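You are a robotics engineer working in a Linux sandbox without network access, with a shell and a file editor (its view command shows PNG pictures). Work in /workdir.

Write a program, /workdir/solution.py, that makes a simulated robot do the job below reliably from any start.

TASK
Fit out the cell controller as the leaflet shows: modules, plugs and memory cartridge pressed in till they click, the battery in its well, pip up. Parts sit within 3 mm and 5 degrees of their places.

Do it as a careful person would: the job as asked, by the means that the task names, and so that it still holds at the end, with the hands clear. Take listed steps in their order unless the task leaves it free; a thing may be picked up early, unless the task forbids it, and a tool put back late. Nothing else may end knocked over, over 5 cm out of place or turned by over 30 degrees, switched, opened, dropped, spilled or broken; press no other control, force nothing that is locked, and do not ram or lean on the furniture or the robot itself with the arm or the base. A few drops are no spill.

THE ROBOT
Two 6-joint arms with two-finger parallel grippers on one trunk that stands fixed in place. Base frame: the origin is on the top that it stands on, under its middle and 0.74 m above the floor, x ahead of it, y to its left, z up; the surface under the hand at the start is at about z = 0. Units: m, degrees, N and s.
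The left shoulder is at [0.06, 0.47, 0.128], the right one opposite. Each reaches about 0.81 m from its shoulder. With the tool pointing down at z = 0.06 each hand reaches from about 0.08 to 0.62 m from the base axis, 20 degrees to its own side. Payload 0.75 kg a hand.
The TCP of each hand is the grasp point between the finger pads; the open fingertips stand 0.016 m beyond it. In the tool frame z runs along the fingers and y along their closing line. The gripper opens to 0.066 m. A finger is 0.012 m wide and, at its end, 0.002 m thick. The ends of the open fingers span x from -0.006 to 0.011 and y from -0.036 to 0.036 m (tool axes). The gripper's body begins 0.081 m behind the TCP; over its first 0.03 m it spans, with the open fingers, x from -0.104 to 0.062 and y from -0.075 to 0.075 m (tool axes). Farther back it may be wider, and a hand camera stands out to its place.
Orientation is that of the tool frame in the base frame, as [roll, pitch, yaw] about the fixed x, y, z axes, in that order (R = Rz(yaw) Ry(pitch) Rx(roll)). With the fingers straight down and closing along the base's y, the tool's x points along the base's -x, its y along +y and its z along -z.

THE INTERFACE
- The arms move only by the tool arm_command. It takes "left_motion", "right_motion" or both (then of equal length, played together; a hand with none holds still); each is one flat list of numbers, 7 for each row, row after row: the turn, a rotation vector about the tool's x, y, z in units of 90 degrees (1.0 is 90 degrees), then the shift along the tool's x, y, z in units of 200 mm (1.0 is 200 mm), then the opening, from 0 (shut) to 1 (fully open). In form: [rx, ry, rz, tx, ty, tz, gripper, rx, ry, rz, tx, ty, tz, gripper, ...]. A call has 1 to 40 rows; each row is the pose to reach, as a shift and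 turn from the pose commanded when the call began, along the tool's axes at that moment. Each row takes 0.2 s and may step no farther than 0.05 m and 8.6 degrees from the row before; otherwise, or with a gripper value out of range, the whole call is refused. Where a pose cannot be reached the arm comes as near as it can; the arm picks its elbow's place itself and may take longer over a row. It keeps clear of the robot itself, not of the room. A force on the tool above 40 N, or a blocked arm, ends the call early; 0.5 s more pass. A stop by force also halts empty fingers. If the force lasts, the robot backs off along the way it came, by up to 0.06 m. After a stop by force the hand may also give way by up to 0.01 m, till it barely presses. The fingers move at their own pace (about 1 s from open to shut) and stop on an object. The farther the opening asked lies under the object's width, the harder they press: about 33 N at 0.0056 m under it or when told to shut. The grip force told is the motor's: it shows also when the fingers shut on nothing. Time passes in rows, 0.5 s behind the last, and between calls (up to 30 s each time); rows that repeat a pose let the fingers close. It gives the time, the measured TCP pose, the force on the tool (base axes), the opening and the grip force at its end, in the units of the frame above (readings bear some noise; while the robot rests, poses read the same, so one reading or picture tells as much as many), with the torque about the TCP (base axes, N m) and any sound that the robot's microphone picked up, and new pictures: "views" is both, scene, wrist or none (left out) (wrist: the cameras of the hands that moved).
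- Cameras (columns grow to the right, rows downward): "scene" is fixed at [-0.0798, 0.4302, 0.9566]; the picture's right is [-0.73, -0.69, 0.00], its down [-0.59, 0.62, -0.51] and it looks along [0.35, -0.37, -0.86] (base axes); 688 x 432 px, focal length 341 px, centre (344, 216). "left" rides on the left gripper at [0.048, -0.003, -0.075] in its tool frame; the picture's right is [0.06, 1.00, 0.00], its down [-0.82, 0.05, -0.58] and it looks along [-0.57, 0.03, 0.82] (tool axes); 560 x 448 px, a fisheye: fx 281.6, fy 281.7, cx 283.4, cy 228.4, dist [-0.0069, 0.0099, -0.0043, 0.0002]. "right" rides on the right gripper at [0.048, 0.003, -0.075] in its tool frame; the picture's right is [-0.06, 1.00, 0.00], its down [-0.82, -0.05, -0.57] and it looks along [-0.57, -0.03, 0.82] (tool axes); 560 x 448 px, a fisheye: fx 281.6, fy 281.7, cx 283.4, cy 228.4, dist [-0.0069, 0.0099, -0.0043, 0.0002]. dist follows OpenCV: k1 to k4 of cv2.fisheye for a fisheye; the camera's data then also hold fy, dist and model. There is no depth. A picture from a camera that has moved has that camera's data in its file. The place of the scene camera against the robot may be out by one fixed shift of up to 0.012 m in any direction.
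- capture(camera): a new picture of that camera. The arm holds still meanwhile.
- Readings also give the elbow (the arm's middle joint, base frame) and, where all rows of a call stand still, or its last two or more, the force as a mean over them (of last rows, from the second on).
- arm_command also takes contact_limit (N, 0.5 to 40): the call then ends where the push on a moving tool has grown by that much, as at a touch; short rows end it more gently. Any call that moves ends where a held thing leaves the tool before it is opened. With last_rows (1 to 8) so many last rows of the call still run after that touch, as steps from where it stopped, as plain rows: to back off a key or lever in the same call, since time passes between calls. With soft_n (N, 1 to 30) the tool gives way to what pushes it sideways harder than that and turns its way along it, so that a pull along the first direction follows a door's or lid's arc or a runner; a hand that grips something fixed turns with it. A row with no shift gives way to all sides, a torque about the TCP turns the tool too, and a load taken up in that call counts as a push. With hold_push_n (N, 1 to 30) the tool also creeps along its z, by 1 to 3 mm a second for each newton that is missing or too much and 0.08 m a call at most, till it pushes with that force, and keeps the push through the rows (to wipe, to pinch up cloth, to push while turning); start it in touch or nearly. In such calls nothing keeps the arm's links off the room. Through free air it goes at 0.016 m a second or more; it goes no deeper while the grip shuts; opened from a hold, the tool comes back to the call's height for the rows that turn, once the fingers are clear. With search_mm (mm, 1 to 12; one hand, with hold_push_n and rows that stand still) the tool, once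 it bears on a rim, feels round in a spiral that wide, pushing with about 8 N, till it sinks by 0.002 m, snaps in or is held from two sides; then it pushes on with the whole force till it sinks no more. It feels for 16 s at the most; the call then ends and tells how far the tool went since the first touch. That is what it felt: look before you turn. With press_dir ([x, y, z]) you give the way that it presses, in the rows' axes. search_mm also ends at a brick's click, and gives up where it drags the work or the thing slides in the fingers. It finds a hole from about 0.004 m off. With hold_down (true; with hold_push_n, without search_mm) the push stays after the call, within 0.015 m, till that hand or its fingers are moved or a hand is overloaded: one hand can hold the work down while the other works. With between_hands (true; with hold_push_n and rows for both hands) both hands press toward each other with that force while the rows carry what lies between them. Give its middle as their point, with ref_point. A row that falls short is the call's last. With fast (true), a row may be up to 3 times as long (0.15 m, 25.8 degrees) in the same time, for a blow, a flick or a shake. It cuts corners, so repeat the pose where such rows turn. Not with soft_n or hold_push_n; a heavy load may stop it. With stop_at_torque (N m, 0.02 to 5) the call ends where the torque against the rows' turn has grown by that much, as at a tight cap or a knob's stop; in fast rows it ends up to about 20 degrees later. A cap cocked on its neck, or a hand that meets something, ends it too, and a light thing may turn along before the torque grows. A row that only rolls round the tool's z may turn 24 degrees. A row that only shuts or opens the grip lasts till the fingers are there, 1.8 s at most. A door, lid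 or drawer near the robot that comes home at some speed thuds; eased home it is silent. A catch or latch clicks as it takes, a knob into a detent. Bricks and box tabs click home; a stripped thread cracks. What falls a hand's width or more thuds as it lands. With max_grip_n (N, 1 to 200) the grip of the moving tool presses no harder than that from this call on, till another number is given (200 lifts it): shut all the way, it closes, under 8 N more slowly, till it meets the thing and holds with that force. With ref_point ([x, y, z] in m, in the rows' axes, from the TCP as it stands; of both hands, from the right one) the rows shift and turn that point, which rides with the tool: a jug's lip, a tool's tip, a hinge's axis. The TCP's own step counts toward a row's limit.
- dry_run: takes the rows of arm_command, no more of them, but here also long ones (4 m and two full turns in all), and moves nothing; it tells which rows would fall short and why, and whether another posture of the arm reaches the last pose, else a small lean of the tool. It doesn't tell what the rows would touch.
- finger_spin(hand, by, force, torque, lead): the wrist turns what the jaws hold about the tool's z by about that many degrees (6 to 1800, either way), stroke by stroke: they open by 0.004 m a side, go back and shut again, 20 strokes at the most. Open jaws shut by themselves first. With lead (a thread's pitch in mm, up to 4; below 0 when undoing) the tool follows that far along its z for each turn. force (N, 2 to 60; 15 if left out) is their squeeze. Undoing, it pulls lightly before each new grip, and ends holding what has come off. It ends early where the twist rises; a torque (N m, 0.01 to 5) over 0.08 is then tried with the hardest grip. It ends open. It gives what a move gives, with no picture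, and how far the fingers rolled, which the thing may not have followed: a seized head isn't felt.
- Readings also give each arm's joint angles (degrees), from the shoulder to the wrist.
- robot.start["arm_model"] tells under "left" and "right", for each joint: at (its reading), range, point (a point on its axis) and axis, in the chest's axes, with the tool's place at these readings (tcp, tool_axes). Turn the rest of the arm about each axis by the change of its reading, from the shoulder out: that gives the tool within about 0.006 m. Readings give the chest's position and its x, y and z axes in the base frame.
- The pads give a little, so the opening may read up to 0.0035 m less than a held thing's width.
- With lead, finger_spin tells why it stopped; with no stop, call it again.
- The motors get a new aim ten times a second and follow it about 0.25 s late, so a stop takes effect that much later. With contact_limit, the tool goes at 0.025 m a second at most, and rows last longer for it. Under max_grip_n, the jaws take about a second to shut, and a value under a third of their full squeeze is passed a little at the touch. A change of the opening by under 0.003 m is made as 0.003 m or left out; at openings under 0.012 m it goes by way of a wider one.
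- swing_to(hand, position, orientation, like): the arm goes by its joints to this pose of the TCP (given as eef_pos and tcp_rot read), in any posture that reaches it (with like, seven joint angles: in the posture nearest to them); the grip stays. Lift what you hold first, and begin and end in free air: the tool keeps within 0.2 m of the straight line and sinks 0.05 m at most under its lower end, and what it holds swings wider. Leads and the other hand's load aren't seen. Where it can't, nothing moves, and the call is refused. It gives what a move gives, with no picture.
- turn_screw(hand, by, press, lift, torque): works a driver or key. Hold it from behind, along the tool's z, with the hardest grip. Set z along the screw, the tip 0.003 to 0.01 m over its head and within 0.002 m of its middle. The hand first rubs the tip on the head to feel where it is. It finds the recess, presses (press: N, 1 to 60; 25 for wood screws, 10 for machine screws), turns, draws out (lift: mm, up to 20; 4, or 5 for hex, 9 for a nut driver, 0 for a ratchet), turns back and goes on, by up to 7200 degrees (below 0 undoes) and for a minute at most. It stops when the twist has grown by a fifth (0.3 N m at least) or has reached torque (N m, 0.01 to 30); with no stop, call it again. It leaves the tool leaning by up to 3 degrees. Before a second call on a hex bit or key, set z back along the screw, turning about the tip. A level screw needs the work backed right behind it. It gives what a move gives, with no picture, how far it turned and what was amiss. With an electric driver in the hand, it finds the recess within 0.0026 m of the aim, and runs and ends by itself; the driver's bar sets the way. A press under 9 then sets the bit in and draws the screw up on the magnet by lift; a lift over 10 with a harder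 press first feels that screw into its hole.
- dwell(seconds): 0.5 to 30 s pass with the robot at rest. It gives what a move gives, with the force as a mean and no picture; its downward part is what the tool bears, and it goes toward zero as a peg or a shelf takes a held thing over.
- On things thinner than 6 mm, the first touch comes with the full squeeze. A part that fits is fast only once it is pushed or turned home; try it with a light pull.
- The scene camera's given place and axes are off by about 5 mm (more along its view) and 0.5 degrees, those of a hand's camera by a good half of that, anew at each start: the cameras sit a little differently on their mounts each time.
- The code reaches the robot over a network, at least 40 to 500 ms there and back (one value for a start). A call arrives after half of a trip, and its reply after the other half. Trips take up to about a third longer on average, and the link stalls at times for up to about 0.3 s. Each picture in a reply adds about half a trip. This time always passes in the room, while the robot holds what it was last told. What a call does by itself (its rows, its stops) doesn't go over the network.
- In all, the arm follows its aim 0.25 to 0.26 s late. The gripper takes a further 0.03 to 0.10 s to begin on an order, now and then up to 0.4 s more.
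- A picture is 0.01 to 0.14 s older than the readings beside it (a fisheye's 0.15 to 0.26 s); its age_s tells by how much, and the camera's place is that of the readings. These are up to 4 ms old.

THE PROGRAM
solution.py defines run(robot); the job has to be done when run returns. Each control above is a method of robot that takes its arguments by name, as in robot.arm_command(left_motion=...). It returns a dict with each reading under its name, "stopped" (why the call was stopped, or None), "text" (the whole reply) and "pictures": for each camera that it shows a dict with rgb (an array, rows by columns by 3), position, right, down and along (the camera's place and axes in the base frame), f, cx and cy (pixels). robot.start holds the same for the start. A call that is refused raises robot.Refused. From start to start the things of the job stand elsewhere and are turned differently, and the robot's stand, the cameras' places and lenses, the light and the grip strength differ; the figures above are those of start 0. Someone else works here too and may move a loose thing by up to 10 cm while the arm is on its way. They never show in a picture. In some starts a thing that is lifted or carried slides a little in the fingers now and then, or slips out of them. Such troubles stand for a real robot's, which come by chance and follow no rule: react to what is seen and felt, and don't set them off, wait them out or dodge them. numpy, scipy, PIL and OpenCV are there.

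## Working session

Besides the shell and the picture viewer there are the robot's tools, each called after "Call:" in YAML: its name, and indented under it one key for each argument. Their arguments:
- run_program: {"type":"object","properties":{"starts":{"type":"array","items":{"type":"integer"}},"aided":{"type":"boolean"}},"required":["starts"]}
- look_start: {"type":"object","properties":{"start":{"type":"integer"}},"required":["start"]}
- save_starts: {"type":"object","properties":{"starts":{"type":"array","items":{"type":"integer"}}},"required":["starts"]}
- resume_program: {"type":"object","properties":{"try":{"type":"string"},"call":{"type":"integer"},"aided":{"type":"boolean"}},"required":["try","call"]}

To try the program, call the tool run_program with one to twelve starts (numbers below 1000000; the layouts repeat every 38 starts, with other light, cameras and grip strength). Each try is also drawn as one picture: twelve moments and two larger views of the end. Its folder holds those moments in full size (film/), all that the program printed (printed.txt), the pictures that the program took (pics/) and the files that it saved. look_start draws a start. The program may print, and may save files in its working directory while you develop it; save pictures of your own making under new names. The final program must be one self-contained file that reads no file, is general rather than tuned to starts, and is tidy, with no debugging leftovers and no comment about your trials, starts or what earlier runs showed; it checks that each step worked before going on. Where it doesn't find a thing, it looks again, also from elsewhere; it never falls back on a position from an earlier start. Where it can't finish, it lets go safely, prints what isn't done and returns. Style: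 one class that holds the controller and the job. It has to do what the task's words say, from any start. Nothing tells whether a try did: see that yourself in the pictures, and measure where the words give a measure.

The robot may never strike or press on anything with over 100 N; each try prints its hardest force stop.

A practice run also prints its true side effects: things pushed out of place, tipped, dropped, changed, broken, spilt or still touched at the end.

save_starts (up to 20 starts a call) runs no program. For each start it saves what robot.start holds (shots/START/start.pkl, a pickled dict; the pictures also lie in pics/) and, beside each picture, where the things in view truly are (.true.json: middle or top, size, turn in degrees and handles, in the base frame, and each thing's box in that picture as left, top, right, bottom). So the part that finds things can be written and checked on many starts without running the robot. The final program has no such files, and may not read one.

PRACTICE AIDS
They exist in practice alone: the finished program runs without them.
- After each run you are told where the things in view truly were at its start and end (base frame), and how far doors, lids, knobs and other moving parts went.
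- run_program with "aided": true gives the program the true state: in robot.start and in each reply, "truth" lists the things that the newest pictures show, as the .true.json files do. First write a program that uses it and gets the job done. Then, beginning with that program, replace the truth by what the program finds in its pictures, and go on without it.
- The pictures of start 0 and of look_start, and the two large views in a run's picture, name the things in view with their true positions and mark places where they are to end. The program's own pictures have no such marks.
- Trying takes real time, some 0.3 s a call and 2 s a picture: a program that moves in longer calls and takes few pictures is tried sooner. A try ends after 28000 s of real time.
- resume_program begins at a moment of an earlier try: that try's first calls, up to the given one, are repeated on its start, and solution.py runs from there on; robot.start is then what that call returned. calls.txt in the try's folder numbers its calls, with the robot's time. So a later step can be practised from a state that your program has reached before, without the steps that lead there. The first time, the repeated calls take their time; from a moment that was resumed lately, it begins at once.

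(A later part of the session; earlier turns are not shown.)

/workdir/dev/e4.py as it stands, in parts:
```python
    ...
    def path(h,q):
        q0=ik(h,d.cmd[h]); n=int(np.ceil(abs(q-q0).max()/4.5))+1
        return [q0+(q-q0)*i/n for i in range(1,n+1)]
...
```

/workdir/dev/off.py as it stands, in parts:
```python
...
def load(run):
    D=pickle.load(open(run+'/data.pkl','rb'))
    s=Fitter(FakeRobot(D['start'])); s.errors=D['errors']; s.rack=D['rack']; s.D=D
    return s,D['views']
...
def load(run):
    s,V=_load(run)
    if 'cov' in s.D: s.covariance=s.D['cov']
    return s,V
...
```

Call:
run_program:
  starts: [340,341,342,343,344,345,346,347,348,349,350,351]

```text
start 340: the program ran to its end; ended at 1767 s after 679 calls; force stops 0; side effects: none; picture: runs/052_start340/film.png
truly, at the start (base frame, m): backup battery middle [0.21, 0.307, 0.013], turned 39.0 degrees; power module middle [0.358, 0.119, 0.022], turned -133.0 degrees; processor module middle [0.238, 0.166, 0.022], turned -109.0 degrees; input module middle [0.187, 0.039, 0.013], turned -48.0 degrees; output module middle [0.207, -0.523, 0.013], turned -131.0 degrees; analogue module middle [0.251, -0.378, 0.013], turned -92.0 degrees; safety module middle [0.144, -0.129, 0.013], turned -162.0 degrees; blue terminal plug middle [0.51, -0.375, 0.007], turned 29.0 degrees; red terminal plug middle [0.381, -0.223, 0.007], turned -114.0 degrees; green terminal plug middle [0.161, -0.219, 0.007], turned 179.0 degrees; yellow terminal plug middle [0.374, -0.014, 0.007], turned 25.0 degrees; orange supply plug middle [0.203, -0.064, 0.007], turned 52.0 degrees; memory cartridge middle [0.395, -0.099, 0.006], turned -167.0 degrees; leaflet middle [0.598, 0.057, 0.133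], turned -83.0 degrees
truly, at the end (base frame, m): backup battery middle [0.288, -0.043, 0.075], turned 31.0 degrees; power module middle [0.295, 0.016, 0.041], turned -90.0 degrees; processor module middle [0.295, -0.032, 0.041], turned -90.0 degrees; input module middle [0.295, -0.072, 0.041], turned -90.0 degrees; output module middle [0.295, -0.104, 0.041], turned -90.0 degrees; analogue module middle [0.295, -0.134, 0.041], turned -90.0 degrees; safety module middle [0.295, -0.166, 0.041], turned -90.0 degrees; blue terminal plug middle [0.289, -0.073, 0.072], turned -89.0 degrees; red terminal plug middle [0.289, -0.104, 0.072], turned -90.0 degrees; green terminal plug middle [0.289, -0.135, 0.072], turned -90.0 degrees; yellow terminal plug middle [0.289, -0.166, 0.072], turned -90.0 degrees; orange supply plug middle [0.287, 0.016, 0.072], turned -90.0 degrees; memory cartridge middle [0.288, -0.022, 0.075], turned -90.0 degrees
A step with the input module has not worked: it does not lie as it did.
A step with the input module has not worked: it cannot be made out.
All parts are fitted.

start 341: the program ran to its end; ended at 1370 s after 629 calls; force stops 0; side effects: none; picture: runs/052_start341/film.png
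truly, at the start (base frame, m): backup battery middle [0.242, 0.321, 0.013], turned 161.0 degrees; power module middle [0.455, 0.478, 0.022], turned -167.0 degrees; processor module middle [0.155, 0.098, 0.022], turned 119.0 degrees; input module middle [0.41, 0.048, 0.013], turned -43.0 degrees; output module middle [0.15, -0.025, 0.013], turned -155.0 degrees; analogue module middle [0.222, -0.345, 0.013], turned 22.0 degrees; safety module middle [0.414, -0.128, 0.013], turned -80.0 degrees; blue terminal plug middle [0.419, -0.293, 0.007], turned -154.0 degrees; red terminal plug middle [0.426, -0.057, 0.007], turned 117.0 degrees; green terminal plug middle [0.441, -0.199, 0.007], turned -165.0 degrees; yellow terminal plug middle [0.58, -0.268, 0.007], turned -149.0 degrees; orange supply plug middle [0.305, 0.254, 0.007], turned 42.0 degrees; memory cartridge middle [0.367, 0.122, 0.006], turned -145.0 degrees; leaflet middle [0.6, 0.127, 0.133], turned -89.0 degrees
truly, at the end (base frame, m): backup battery middle [0.288, 0.057, 0.075], turned 100.0 degrees; power module middle [0.295, 0.117, 0.041], turned -90.0 degrees; processor module middle [0.295, 0.068, 0.041], turned -90.0 degrees; input module middle [0.295, 0.027, 0.041], turned -90.0 degrees; output module middle [0.295, -0.003, 0.041], turned -90.0 degrees; analogue module middle [0.295, -0.034, 0.041], turned -90.0 degrees; safety module middle [0.295, -0.065, 0.041], turned -90.0 degrees; blue terminal plug middle [0.289, 0.027, 0.072], turned -90.0 degrees; red terminal plug middle [0.289, -0.003, 0.072], turned -90.0 degrees; green terminal plug middle [0.289, -0.034, 0.072], turned -90.0 degrees; yellow terminal plug middle [0.289, -0.065, 0.072], turned -90.0 degrees; orange supply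 plug middle [0.287, 0.117, 0.072], turned -90.0 degrees; memory cartridge middle [0.288, 0.077, 0.075], turned -90.0 degrees
All parts are fitted.

start 342: the program ran to its end; ended at 1320 s after 635 calls; force stops 0; side effects: none; picture: runs/052_start342/film.png
truly, at the start (base frame, m): power module middle [0.181, 0.007, 0.022], turned -87.0 degrees; processor module middle [0.365, 0.306, 0.022], turned -152.0 degrees; input module middle [0.076, 0.302, 0.013], turned -165.0 degrees; output module middle [0.178, -0.238, 0.013], turned -92.0 degrees; analogue module middle [0.196, -0.329, 0.013], turned 157.0 degrees; safety module middle [0.431, -0.408, 0.013], turned -116.0 degrees; blue terminal plug middle [0.389, -0.287, 0.007], turned 132.0 degrees; red terminal plug middle [0.312, -0.299, 0.007], turned 101.0 degrees; green terminal plug middle [0.329, -0.358, 0.007], turned 161.0 degrees; yellow terminal plug middle [0.54, -0.245, 0.007], turned 106.0 degrees; orange supply plug middle [0.242, 0.211, 0.007], turned 87.0 degrees; memory cartridge middle [0.304, 0.217, 0.006], turned 34.0 degrees; leaflet middle [0.556, 0.091, 0.133], turned -86.0 degrees
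truly, at the end (base frame, m): backup battery middle [0.288, 0.058, 0.075], turned 125.0 degrees; power module middle [0.295, 0.117, 0.041], turned -90.0 degrees; processor module middle [0.295, 0.068, 0.041], turned -90.0 degrees; input module middle [0.295, 0.028, 0.041], turned -90.0 degrees; output module middle [0.295, -0.003, 0.041], turned -90.0 degrees; analogue module middle [0.295, -0.034, 0.041], turned -90.0 degrees; safety module middle [0.295, -0.066, 0.041], turned -90.0 degrees; blue terminal plug middle [0.289, 0.028, 0.073], turned -90.0 degrees; red terminal plug middle [0.289, -0.003, 0.072], turned -89.0 degrees; green terminal plug middle [0.289, -0.034, 0.072], turned -90.0 degrees; yellow terminal plug middle [0.289, -0.066, 0.072], turned -89.0 degrees; orange supply plug middle [0.287, 0.117, 0.072], turned -90.0 degrees; memory cartridge middle [0.288, 0.078, 0.075], turned -90.0 degrees
A step with the backup battery has not worked: the arm has fallen short.
All parts are fitted.

start 343: the program ran to its end; ended at 1515 s after 637 calls; force stops 0; side effects: none; picture: runs/052_start343/film.png
truly, at the start (base frame, m): backup battery middle [0.118, 0.17, 0.013], turned -84.0 degrees; power module middle [0.35, 0.156, 0.022], turned -74.0 degrees; processor module middle [0.43, 0.332, 0.022], turned -140.0 degrees; input module middle [0.284, 0.252, 0.013], turned 108.0 degrees; output module middle [0.287, -0.261, 0.013], turned 150.0 degrees; analogue module middle [0.407, -0.375, 0.013], turned 20.0 degrees; safety module middle [0.401, -0.189, 0.013], turned 74.0 degrees; blue terminal plug middle [0.393, -0.273, 0.007], turned 173.0 degrees; red terminal plug middle [0.253, 0.133, 0.007], turned 151.0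 degrees; green terminal plug middle [0.124, -0.351, 0.007], turned -166.0 degrees; yellow terminal plug middle [0.33, -0.464, 0.007], turned -9.0 degrees; orange supply plug middle [0.358, 0.282, 0.007], turned 57.0 degrees; memory cartridge middle [0.183, 0.244, 0.006], turned 109.0 degrees; leaflet middle [0.569, -0.033, 0.133], turned -92.0 degrees
truly, at the end (base frame, m): backup battery middle [0.288, -0.042, 0.075], turned 153.0 degrees; power module middle [0.295, 0.017, 0.041], turned -90.0 degrees; processor module middle [0.295, -0.032, 0.041], turned -90.0 degrees; input module middle [0.295, -0.072, 0.041], turned -90.0 degrees; output module middle [0.295, -0.103, 0.041], turned -90.0 degrees; analogue module middle [0.295, -0.134, 0.041], turned -90.0 degrees; safety module middle [0.295, -0.165, 0.041], turned -90.0 degrees; blue terminal plug middle [0.289, -0.072, 0.072], turned -90.0 degrees; red terminal plug middle [0.289, -0.103, 0.072], turned -90.0 degrees; green terminal plug middle [0.289, -0.134, 0.072], turned -90.0 degrees; yellow terminal plug middle [0.289, -0.165, 0.072], turned -90.0 degrees; orange supply plug middle [0.287, 0.017, 0.072], turned -90.0 degrees; memory cartridge middle [0.288, -0.022, 0.075], turned -90.0 degrees
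A step with the red terminal plug has not worked: the grip has missed.
All parts are fitted.

start 344: the program ran to its end; ended at 1847 s after 781 calls; force stops 1, the hardest at 40 N; side effects: none; picture: runs/052_start344/film.png
truly, at the start (base frame, m): backup battery middle [0.318, 0.112, 0.013], turned 52.0 degrees; power module middle [0.174, 0.329, 0.022], turned 76.0 degrees; processor module middle [0.376, 0.261, 0.022], turned 107.0 degrees; input module middle [0.169, 0.166, 0.013], turned 52.0 degrees; output module middle [0.423, -0.143, 0.013], turned -88.0 degrees; analogue module middle [0.23, -0.472, 0.013], turned 140.0 degrees; safety module middle [0.375, -0.401, 0.013], turned 133.0 degrees; blue terminal plug middle [0.313, -0.305, 0.007], turned -163.0 degrees; red terminal plug middle [0.413, -0.027, 0.007], turned 63.0 degrees; green terminal plug middle [0.41, -0.23, 0.007], turned 128.0 degrees; yellow terminal plug middle [0.314, -0.251, 0.007], turned -99.0 degrees; orange supply plug middle [0.398, 0.076, 0.007], turned -7.0 degrees; memory cartridge middle [0.383, 0.184, 0.006], turned 65.0 degrees; leaflet middle [0.617, -0.064, 0.133], turned -78.0 degrees
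truly, at the end (base frame, m): backup battery middle [0.288, -0.043, 0.075], turned 112.0 degrees; power module middle [0.295, 0.017, 0.041], turned -90.0 degrees; processor module middle [0.295, -0.032, 0.041], turned -90.0 degrees; input module middle [0.295, -0.073, 0.041], turned -90.0 degrees; output module middle [0.295, -0.103, 0.041], turned -90.0 degrees; analogue module middle [0.295, -0.134, 0.041], turned -90.0 degrees; safety module middle [0.295, -0.165, 0.041], turned -90.0 degrees; blue terminal plug middle [0.289, -0.073, 0.072], turned -90.0 degrees; red terminal plug middle [0.289, -0.103, 0.072], turned -90.0 degrees; green terminal plug middle [0.289, -0.135, 0.072], turned -90.0 degrees; yellow terminal plug middle [0.289, -0.165, 0.072], turned -90.0 degrees; orange supply plug middle [0.288, 0.017, 0.072], turned -90.0 degrees; memory cartridge middle [0.288, -0.022, 0.075], turned -90.0 degrees
A step with the safety module has not worked: something has been moved.
A step with the safety module has not worked: stopped in row 6 (right hand): the held thing left the tool; the commanded pose is now the measured one.
A step with the safety module has not worked: it faces the other way.
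A step with the backup battery has not worked: it does not go in.
A step with the red terminal plug has not worked: the grip has missed.
All parts are fitted.

start 345: the program ran to its end; ended at 1601 s after 655 calls; force stops 0; side effects: none; picture: runs/052_start345/film.png
truly, at the start (base frame, m): backup battery middle [0.381, 0.391, 0.013], turned -153.0 degrees; power module middle [0.279, 0.297, 0.022], turned 109.0 degrees; processor module middle [0.093, -0.086, 0.022], turned 22.0 degrees; input module middle [0.164, 0.03, 0.013], turned 102.0 degrees; output module middle [0.142, -0.341, 0.013], turned 12.0 degrees; analogue module middle [0.301, -0.401, 0.013], turned -29.0 degrees; safety module middle [0.191, -0.088, 0.013], turned -107.0 degrees; blue terminal plug middle [0.39, -0.132, 0.007], turned 126.0 degrees; red terminal plug middle [0.225, -0.304, 0.007], turned 95.0 degrees; green terminal plug middle [0.563, -0.405, 0.007], turned 51.0 degrees; yellow terminal plug middle [0.436, -0.432, 0.007], turned -150.0 degrees; orange supply plug middle [0.386, 0.021, 0.007], turned 123.0 degrees; memory cartridge middle [0.304, 0.208, 0.006], turned -65.0 degrees; leaflet middle [0.554, 0.01, 0.133], turned -86.0 degrees
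truly, at the end (base frame, m): backup battery middle [0.288, -0.043, 0.075], turned 169.0 degrees; power module middle [0.295, 0.017, 0.041], turned -90.0 degrees; processor module middle [0.295, -0.032, 0.041], turned -90.0 degrees; input module middle [0.295, -0.072, 0.041], turned -90.0 degrees; output module middle [0.295, -0.103, 0.041], turned -90.0 degrees; analogue module middle [0.295, -0.134, 0.041], turned -90.0 degrees; safety module middle [0.295, -0.165, 0.041], turned -90.0 degrees; blue terminal plug middle [0.289, -0.072, 0.072], turned -90.0 degrees; red terminal plug middle [0.289, -0.104, 0.072], turned -90.0 degrees; green terminal plug middle [0.289, -0.134, 0.072], turned -90.0 degrees; yellow terminal plug middle [0.289, -0.165, 0.072], turned -90.0 degrees; orange supply plug middle [0.287, 0.017, 0.072], turned -90.0 degrees; memory cartridge middle [0.288, -0.022, 0.075], turned -90.0 degrees
A step with the processor module has not worked: it has slid in the fingers.
A step with the memory cartridge has not worked: it has slid in the fingers.
All parts are fitted.

start 346: the program ran to its end; ended at 1431 s after 647 calls; force stops 1, the hardest at 40 N; side effects: none; picture: runs/052_start346/film.png
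truly, at the start (base frame, m): backup battery middle [0.181, 0.121, 0.013], turned 48.0 degrees; power module middle [0.533, 0.409, 0.022], turned -153.0 degrees; processor module middle [0.1, 0.333, 0.022], turned 12.0 degrees; input module middle [0.347, 0.334, 0.013], turned -6.0 degrees; output module middle [0.18, -0.028, 0.013], turned -95.0 degrees; analogue module middle [0.434, 0.05, 0.013], turned 103.0 degrees; safety module middle [0.421, 0.153, 0.013], turned -16.0 degrees; blue terminal plug middle [0.242, -0.215, 0.007], turned -16.0 degrees; red terminal plug middle [0.387, -0.047, 0.007], turned -95.0 degrees; green terminal plug middle [0.303, -0.158, 0.007], turned -82.0 degrees; yellow terminal plug middle [0.209, -0.16, 0.007], turned -107.0 degrees; orange supply plug middle [0.268, 0.484, 0.007], turned 48.0 degrees; memory cartridge middle [0.186, 0.311, 0.006], turned 13.0 degrees; leaflet middle [0.605, -0.036, 0.133], turned -88.0 degrees
truly, at the end (base frame, m): backup battery middle [0.288, 0.058, 0.075], turned 46.0 degrees; power module middle [0.295, 0.116, 0.041], turned -90.0 degrees; processor module middle [0.295, 0.067, 0.041], turned -90.0 degrees; input module middle [0.295, 0.027, 0.041], turned -90.0 degrees; output module middle [0.295, -0.003, 0.041], turned -90.0 degrees; analogue module middle [0.295, -0.035, 0.041], turned -90.0 degrees; safety module middle [0.295, -0.066, 0.041], turned -90.0 degrees; blue terminal plug middle [0.289, 0.027, 0.072], turned -90.0 degrees; red terminal plug middle [0.289, -0.003, 0.073], turned -90.0 degrees; green terminal plug middle [0.289, -0.035, 0.072], turned -90.0 degrees; yellow terminal plug middle [0.289, -0.066, 0.072], turned -90.0 degrees; orange supply plug middle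 [0.287, 0.116, 0.072], turned -90.0 degrees; memory cartridge middle [0.288, 0.077, 0.075], turned -90.0 degrees
All parts are fitted.

start 347: the program ran to its end; ended at 1353 s after 600 calls; force stops 0; side effects: none; picture: runs/052_start347/film.png
truly, at the start (base frame, m): backup battery middle [0.088, 0.287, 0.013], turned -122.0 degrees; power module middle [0.281, 0.18, 0.022], turned -28.0 degrees; processor module middle [0.414, 0.406, 0.022], turned -83.0 degrees; input module middle [0.235, 0.362, 0.013], turned -105.0 degrees; output module middle [0.034, -0.214, 0.013], turned -109.0 degrees; analogue module middle [0.295, -0.104, 0.013], turned -23.0 degrees; safety module middle [0.229, 0.079, 0.013], turned 161.0 degrees; blue terminal plug middle [0.158, -0.229, 0.007], turned 76.0 degrees; red terminal plug middle [0.201, -0.334, 0.007], turned -5.0 degrees; green terminal plug middle [0.252, -0.23, 0.007], turned 122.0 degrees; yellow terminal plug middle [0.283, 0.017, 0.007], turned -106.0 degrees; orange supply plug middle [0.235, 0.002, 0.007], turned -102.0 degrees; memory cartridge middle [0.151, 0.222, 0.006], turned -64.0 degrees; leaflet middle [0.457, 0.083, 0.133], turned -88.0 degrees
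truly, at the end (base frame, m): backup battery middle [0.138, 0.057, 0.075], turned -123.0 degrees; power module middle [0.145, 0.116, 0.041], turned -90.0 degrees; processor module middle [0.145, 0.068, 0.041], turned -90.0 degrees; input module middle [0.145, 0.027, 0.041], turned -90.0 degrees; output module middle [0.145, -0.004, 0.041], turned -90.0 degrees; analogue module middle [0.145, -0.035, 0.041], turned -90.0 degrees; safety module middle [0.145, -0.066, 0.041], turned -90.0 degrees; blue terminal plug middle [0.139, 0.027, 0.072], turned -90.0 degrees; red terminal plug middle [0.139, -0.004, 0.072], turned -90.0 degrees; green terminal plug middle [0.139, -0.035, 0.072], turned -90.0 degrees; yellow terminal plug middle [0.139, -0.066, 0.072], turned -90.0 degrees; orange supply plug middle [0.137, 0.117, 0.072], turned -90.0 degrees; memory cartridge middle [0.138, 0.078, 0.075], turned -90.0 degrees
All parts are fitted.

start 348: the program ran to its end; ended at 1308 s after 647 calls; force stops 0; side effects: none; picture: runs/052_start348/film.png
truly, at the start (base frame, m): backup battery middle [0.152, 0.271, 0.013], turned 20.0 degrees; power module middle [0.221, 0.402, 0.022], turned -61.0 degrees; processor module middle [0.071, 0.286, 0.022], turned -12.0 degrees; input module middle [0.31, 0.434, 0.013], turned -75.0 degrees; output module middle [0.119, -0.28, 0.013], turned 67.0 degrees; analogue module middle [0.001, -0.128, 0.013], turned 157.0 degrees; safety module middle [0.265, 0.027, 0.013], turned 157.0 degrees; blue terminal plug middle [0.273, -0.142, 0.007], turned 117.0 degrees; red terminal plug middle [0.212, -0.231, 0.007], turned -65.0 degrees; green terminal plug middle [0.306, -0.212, 0.007], turned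 19.0 degrees; yellow terminal plug middle [0.159, -0.137, 0.007], turned -140.0 degrees; orange supply plug middle [0.142, 0.34, 0.007], turned -138.0 degrees; memory cartridge middle [0.274, 0.205, 0.006], turned -8.0 degrees; leaflet middle [0.457, 0.168, 0.133], turned -95.0 degrees
truly, at the end (base frame, m): backup battery middle [0.138, 0.107, 0.075], turned -10.0 degrees; power module middle [0.145, 0.166, 0.041], turned -90.0 degrees; processor module middle [0.145, 0.118, 0.041], turned -90.0 degrees; input module middle [0.145, 0.078, 0.041], turned -90.0 degrees; output module middle [0.145, 0.046, 0.041], turned -90.0 degrees; analogue module middle [0.145, 0.016, 0.041], turned -90.0 degrees; safety module middle [0.145, -0.016, 0.041], turned -90.0 degrees; blue terminal plug middle [0.139, 0.078, 0.072], turned -90.0 degrees; red terminal plug middle [0.139, 0.046, 0.072], turned -90.0 degrees; green terminal plug middle [0.139, 0.016, 0.073], turned -90.0 degrees; yellow terminal plug middle [0.139, -0.016, 0.072], turned -90.0 degrees; orange supply plug middle [0.137, 0.167, 0.072], turned -90.0 degrees; memory cartridge middle [0.138, 0.128, 0.075], turned -90.0 degrees; leaflet middle [0.457, 0.168, 0.133], turned -95.0 degrees
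A step with the analogue module has not worked: it has slid in the fingers.
All parts are fitted.

start 349: the program ran to its end; ended at 1408 s after 592 calls; force stops 0; side effects: none; picture: runs/052_start349/film.png
truly, at the start (base frame, m): backup battery middle [0.44, 0.298, 0.013], turned -90.0 degrees; power module middle [0.415, 0.119, 0.022], turned -12.0 degrees; processor module middle [0.177, 0.29, 0.022], turned 52.0 degrees; input module middle [0.255, 0.469, 0.013], turned 174.0 degrees; output module middle [0.366, -0.235, 0.013], turned 102.0 degrees; analogue module middle [0.269, -0.185, 0.013], turned -96.0 degrees; safety module middle [0.119, -0.299, 0.013], turned -100.0 degrees; blue terminal plug middle [0.396, -0.389, 0.007], turned -102.0 degrees; red terminal plug middle [0.419, -0.061, 0.007], turned -137.0 degrees; green terminal plug middle [0.091, -0.14, 0.007], turned 28.0 degrees; yellow terminal plug middle [0.164, 0.032, 0.007], turned -127.0 degrees; orange supply plug middle [0.29, 0.274, 0.007], turned -148.0 degrees; memory cartridge middle [0.103, 0.139, 0.006], turned 22.0 degrees; leaflet middle [0.612, 0.053, 0.133], turned -80.0 degrees
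truly, at the end (base frame, m): backup battery middle [0.288, 0.058, 0.075], turned 89.0 degrees; power module middle [0.295, 0.117, 0.041], turned -90.0 degrees; processor module middle [0.295, 0.067, 0.041], turned -90.0 degrees; input module middle [0.295, 0.028, 0.041], turned -90.0 degrees; output module middle [0.295, -0.004, 0.041], turned -90.0 degrees; analogue module middle [0.295, -0.035, 0.041], turned -90.0 degrees; safety module middle [0.295, -0.065, 0.041], turned -90.0 degrees; blue terminal plug middle [0.289, 0.028, 0.072], turned -90.0 degrees; red terminal plug middle [0.289, -0.004, 0.072], turned -90.0 degrees; green terminal plug middle [0.289, -0.035, 0.072], turned -90.0 degrees; yellow terminal plug middle [0.289, -0.066, 0.072], turned -90.0 degrees; orange supply plug middle [0.287, 0.116, 0.072], turned -90.0 degrees; memory cartridge middle [0.288, 0.077, 0.075], turned -90.0 degrees
All parts are fitted.

start 350: the program ran to its end; ended at 1496 s after 656 calls; force stops 0; side effects: none; picture: runs/052_start350/film.png
truly, at the start (base frame, m): backup battery middle [0.14, 0.181, 0.013], turned -172.0 degrees; power module middle [0.45, 0.458, 0.022], turned 26.0 degrees; processor module middle [0.375, 0.213, 0.022], turned -156.0 degrees; input module middle [0.41, 0.326, 0.013], turned 154.0 degrees; output module middle [0.11, -0.052, 0.013], turned -80.0 degrees; analogue module middle [0.211, -0.298, 0.013], turned -45.0 degrees; safety module middle [0.325, -0.248, 0.013], turned 163.0 degrees; blue terminal plug middle [0.328, 0.061, 0.007], turned 58.0 degrees; red terminal plug middle [0.379, -0.133, 0.007], turned -82.0 degrees; green terminal plug middle [0.377, -0.335, 0.007], turned -18.0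 degrees; yellow terminal plug middle [0.297, -0.413, 0.007], turned 12.0 degrees; orange supply plug middle [0.081, 0.217, 0.007], turned -152.0 degrees; memory cartridge middle [0.167, 0.266, 0.006], turned 102.0 degrees; leaflet middle [0.556, 0.035, 0.133], turned -97.0 degrees
truly, at the end (base frame, m): backup battery middle [0.238, 0.058, 0.075], turned -171.0 degrees; power module middle [0.245, 0.117, 0.041], turned -90.0 degrees; processor module middle [0.245, 0.068, 0.041], turned -90.0 degrees; input module middle [0.245, 0.027, 0.041], turned -90.0 degrees; output module middle [0.245, -0.003, 0.041], turned -90.0 degrees; analogue module middle [0.245, -0.034, 0.041], turned -90.0 degrees; safety module middle [0.245, -0.065, 0.041], turned -90.0 degrees; blue terminal plug middle [0.239, 0.027, 0.072], turned -90.0 degrees; red terminal plug middle [0.239, -0.004, 0.072], turned -90.0 degrees; green terminal plug middle [0.239, -0.035, 0.072], turned -90.0 degrees; yellow terminal plug middle [0.239, -0.065, 0.072], turned -90.0 degrees; orange supply plug middle [0.237, 0.117, 0.072], turned -90.0 degrees; memory cartridge middle [0.238, 0.078, 0.075], turned -90.0 degrees
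A step with the analogue module has not worked: something has been moved.
All parts are fitted.

start 351: the program ran to its end; ended at 1466 s after 637 calls; force stops 0; side effects: none; picture: runs/052_start351/film.png
truly, at the start (base frame, m): backup battery middle [0.466, 0.136, 0.013], turned -82.0 degrees; power module middle [0.383, 0.469, 0.022], turned 62.0 degrees; processor module middle [0.147, 0.314, 0.022], turned -167.0 degrees; input module middle [0.277, 0.249, 0.013], turned 15.0 degrees; output module middle [0.23, -0.27, 0.013], turned 170.0 degrees; analogue module middle [0.426, -0.425, 0.013], turned 72.0 degrees; safety module middle [0.166, -0.178, 0.013], turned 96.0 degrees; blue terminal plug middle [0.214, -0.351, 0.007], turned -22.0 degrees; red terminal plug middle [0.428, -0.307, 0.007], turned 93.0 degrees; green terminal plug middle [0.429, -0.195, 0.007], turned 178.0 degrees; yellow terminal plug middle [0.151, -0.048, 0.007], turned 95.0 degrees; orange supply plug middle [0.453, 0.025, 0.007], turned -175.0 degrees; memory cartridge middle [0.401, -0.001, 0.006], turned 72.0 degrees; leaflet middle [0.613, 0.043, 0.133], turned -85.0 degrees
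truly, at the end (base frame, m): backup battery middle [0.288, 0.057, 0.075], turned 11.0 degrees; power module middle [0.295, 0.117, 0.041], turned -90.0 degrees; processor module middle [0.295, 0.068, 0.041], turned -90.0 degrees; input module middle [0.295, 0.028, 0.041], turned -90.0 degrees; output module middle [0.295, -0.003, 0.041], turned -90.0 degrees; analogue module middle [0.295, -0.034, 0.041], turned -90.0 degrees; safety module middle [0.295, -0.065, 0.041], turned -90.0 degrees; blue terminal plug middle [0.289, 0.028, 0.072], turned -90.0 degrees; red terminal plug middle [0.289, -0.003, 0.072], turned -90.0 degrees; green terminal plug middle [0.289, -0.035, 0.072], turned -90.0 degrees; yellow terminal plug middle [0.289, -0.066, 0.072], turned -90.0 degrees; orange supply plug middle [0.287, 0.117, 0.072], turned -90.0 degrees; memory cartridge middle [0.288, 0.077, 0.075], turned -90.0 degrees
A step with the output module has not worked: stopped in row 9 (right hand): the held thing left the tool; the commanded pose is now the measured one.
All parts are fitted.
```

```bash
cd /workdir && cat dev/pc.py; cat > dev/bat_end.py <<'EOF'
import sys,glob,json,re,os
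import numpy as np,cv2
def proj(c,p):
    d=p-np.array(c['position']); v=np.array([d@np.array(c[k]) for k in('right','down','along')])
    r=np.hypot(v[0],v[1]); a=np.arctan2(r,v[2]); return np.array([c['cx'],c['cy']])+c['f']*a*v[:2]/r, np.linalg.norm(d)
rows=[]
for spec in sys.argv[2:]:
    s,x,y=spec.split(','); run=f'runs/{sys.argv[1]}_start{s}'
    files=sorted([f for f in glob.glob(run+'/pics/*.png') if 'scene' not in f],key=lambda f:int(os.path.basename(f).split('_')[0]))
    tiles=[]
    for f in files[::-1][:12]:
        c=json.load(open(f[:-4]+'.json')); c=c.get('camera',c) if isinstance(c.get('camera'),dict) else c
        px,far=proj(c,np.array([float(x),float(y),0.08]))
        if far>0.2 or not(60<px[0]<500 and 60<px[1]<390): continue
        h=int(0.032*c['f']/far); im=cv2.imread(f)
        t=cv2.resize(cv2.getRectSubPix(im,(2*h,2*h),tuple(map(float,px))),(210,210),interpolation=cv2.INTER_CUBIC)
        t=np.clip(t*(170/np.percentile(t,95)),0,255).astype(np.uint8)
        cv2.putText(t,s,(3,15),0,0.55,(0,255,255),1); tiles.append(t)
        if len(tiles)==2: break
    while len(tiles)<2: tiles.append(np.zeros((210,210,3),np.uint8))
    rows.append(np.hstack(tiles))
while len(rows)%3: rows.append(np.zeros_like(rows[0]))
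cv2.imwrite('tmp/m.png',np.vstack([np.hstack(rows[i:i+3]) for i in range(0,len(rows),3)]))
EOF
python3 dev/bat_end.py 052 340,.288,-.043 341,.288,.057 342,.288,.058 343,.288,-.042 344,.288,-.043 345,.288,-.043 346,.288,.058 347,.138,.057 348,.138,.107 349,.288,.058 350,.238,.058 351,.288,.057
```

```text
# usage: pc.py RUN x y z half_mm n0 n1 [cols] -> crops of wrist pictures around a base-frame point
import sys,glob,json,os,cv2,numpy as np
run=sys.argv[1]; P=np.array(list(map(float,sys.argv[2:5]))); half=float(sys.argv[5])/1000; n0,n1=map(int,sys.argv[6:8]); cols=int(sys.argv[8]) if len(sys.argv)>8 else 5
ims=[]
for f in sorted(glob.glob(run+'/pics/*.json')):
    n=int(os.path.basename(f).split('_')[0])
    if not n0<=n<=n1 or 'scene' in f or 'true' in f: continue
    c=json.load(open(f)); R=np.array([c['right'],c['down'],c['along']]); p=R@(P-c['position'])
    r=np.hypot(*p[:2]); a=np.arctan2(r,p[2])
    if a>1.0 or np.linalg.norm(p)>0.3: continue
    u=p[:2]/r*a*c['f']+(c['cx'],c['cy']); s=128/(half/np.linalg.norm(p)*c['f'])
    im=cv2.warpAffine(cv2.imread(f[:-4]+'png'),np.array([[s,0,128-s*u[0]],[0,s,128-s*u[1]]]),(256,256),flags=cv2.INTER_CUBIC)
    im=np.ascontiguousarray(im[::-1,::-1]); cv2.putText(im,os.path.basename(f)[:-5],(3,12),0,.45,(0,255,255)); ims.append(im)
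ims+=[ims[0]*0]*(-len(ims)%cols)
cv2.imwrite('tmp/m.png',np.vstack([np.hstack(ims[i:i+cols]) for i in range(0,len(ims),cols)])); print(len(ims))
```

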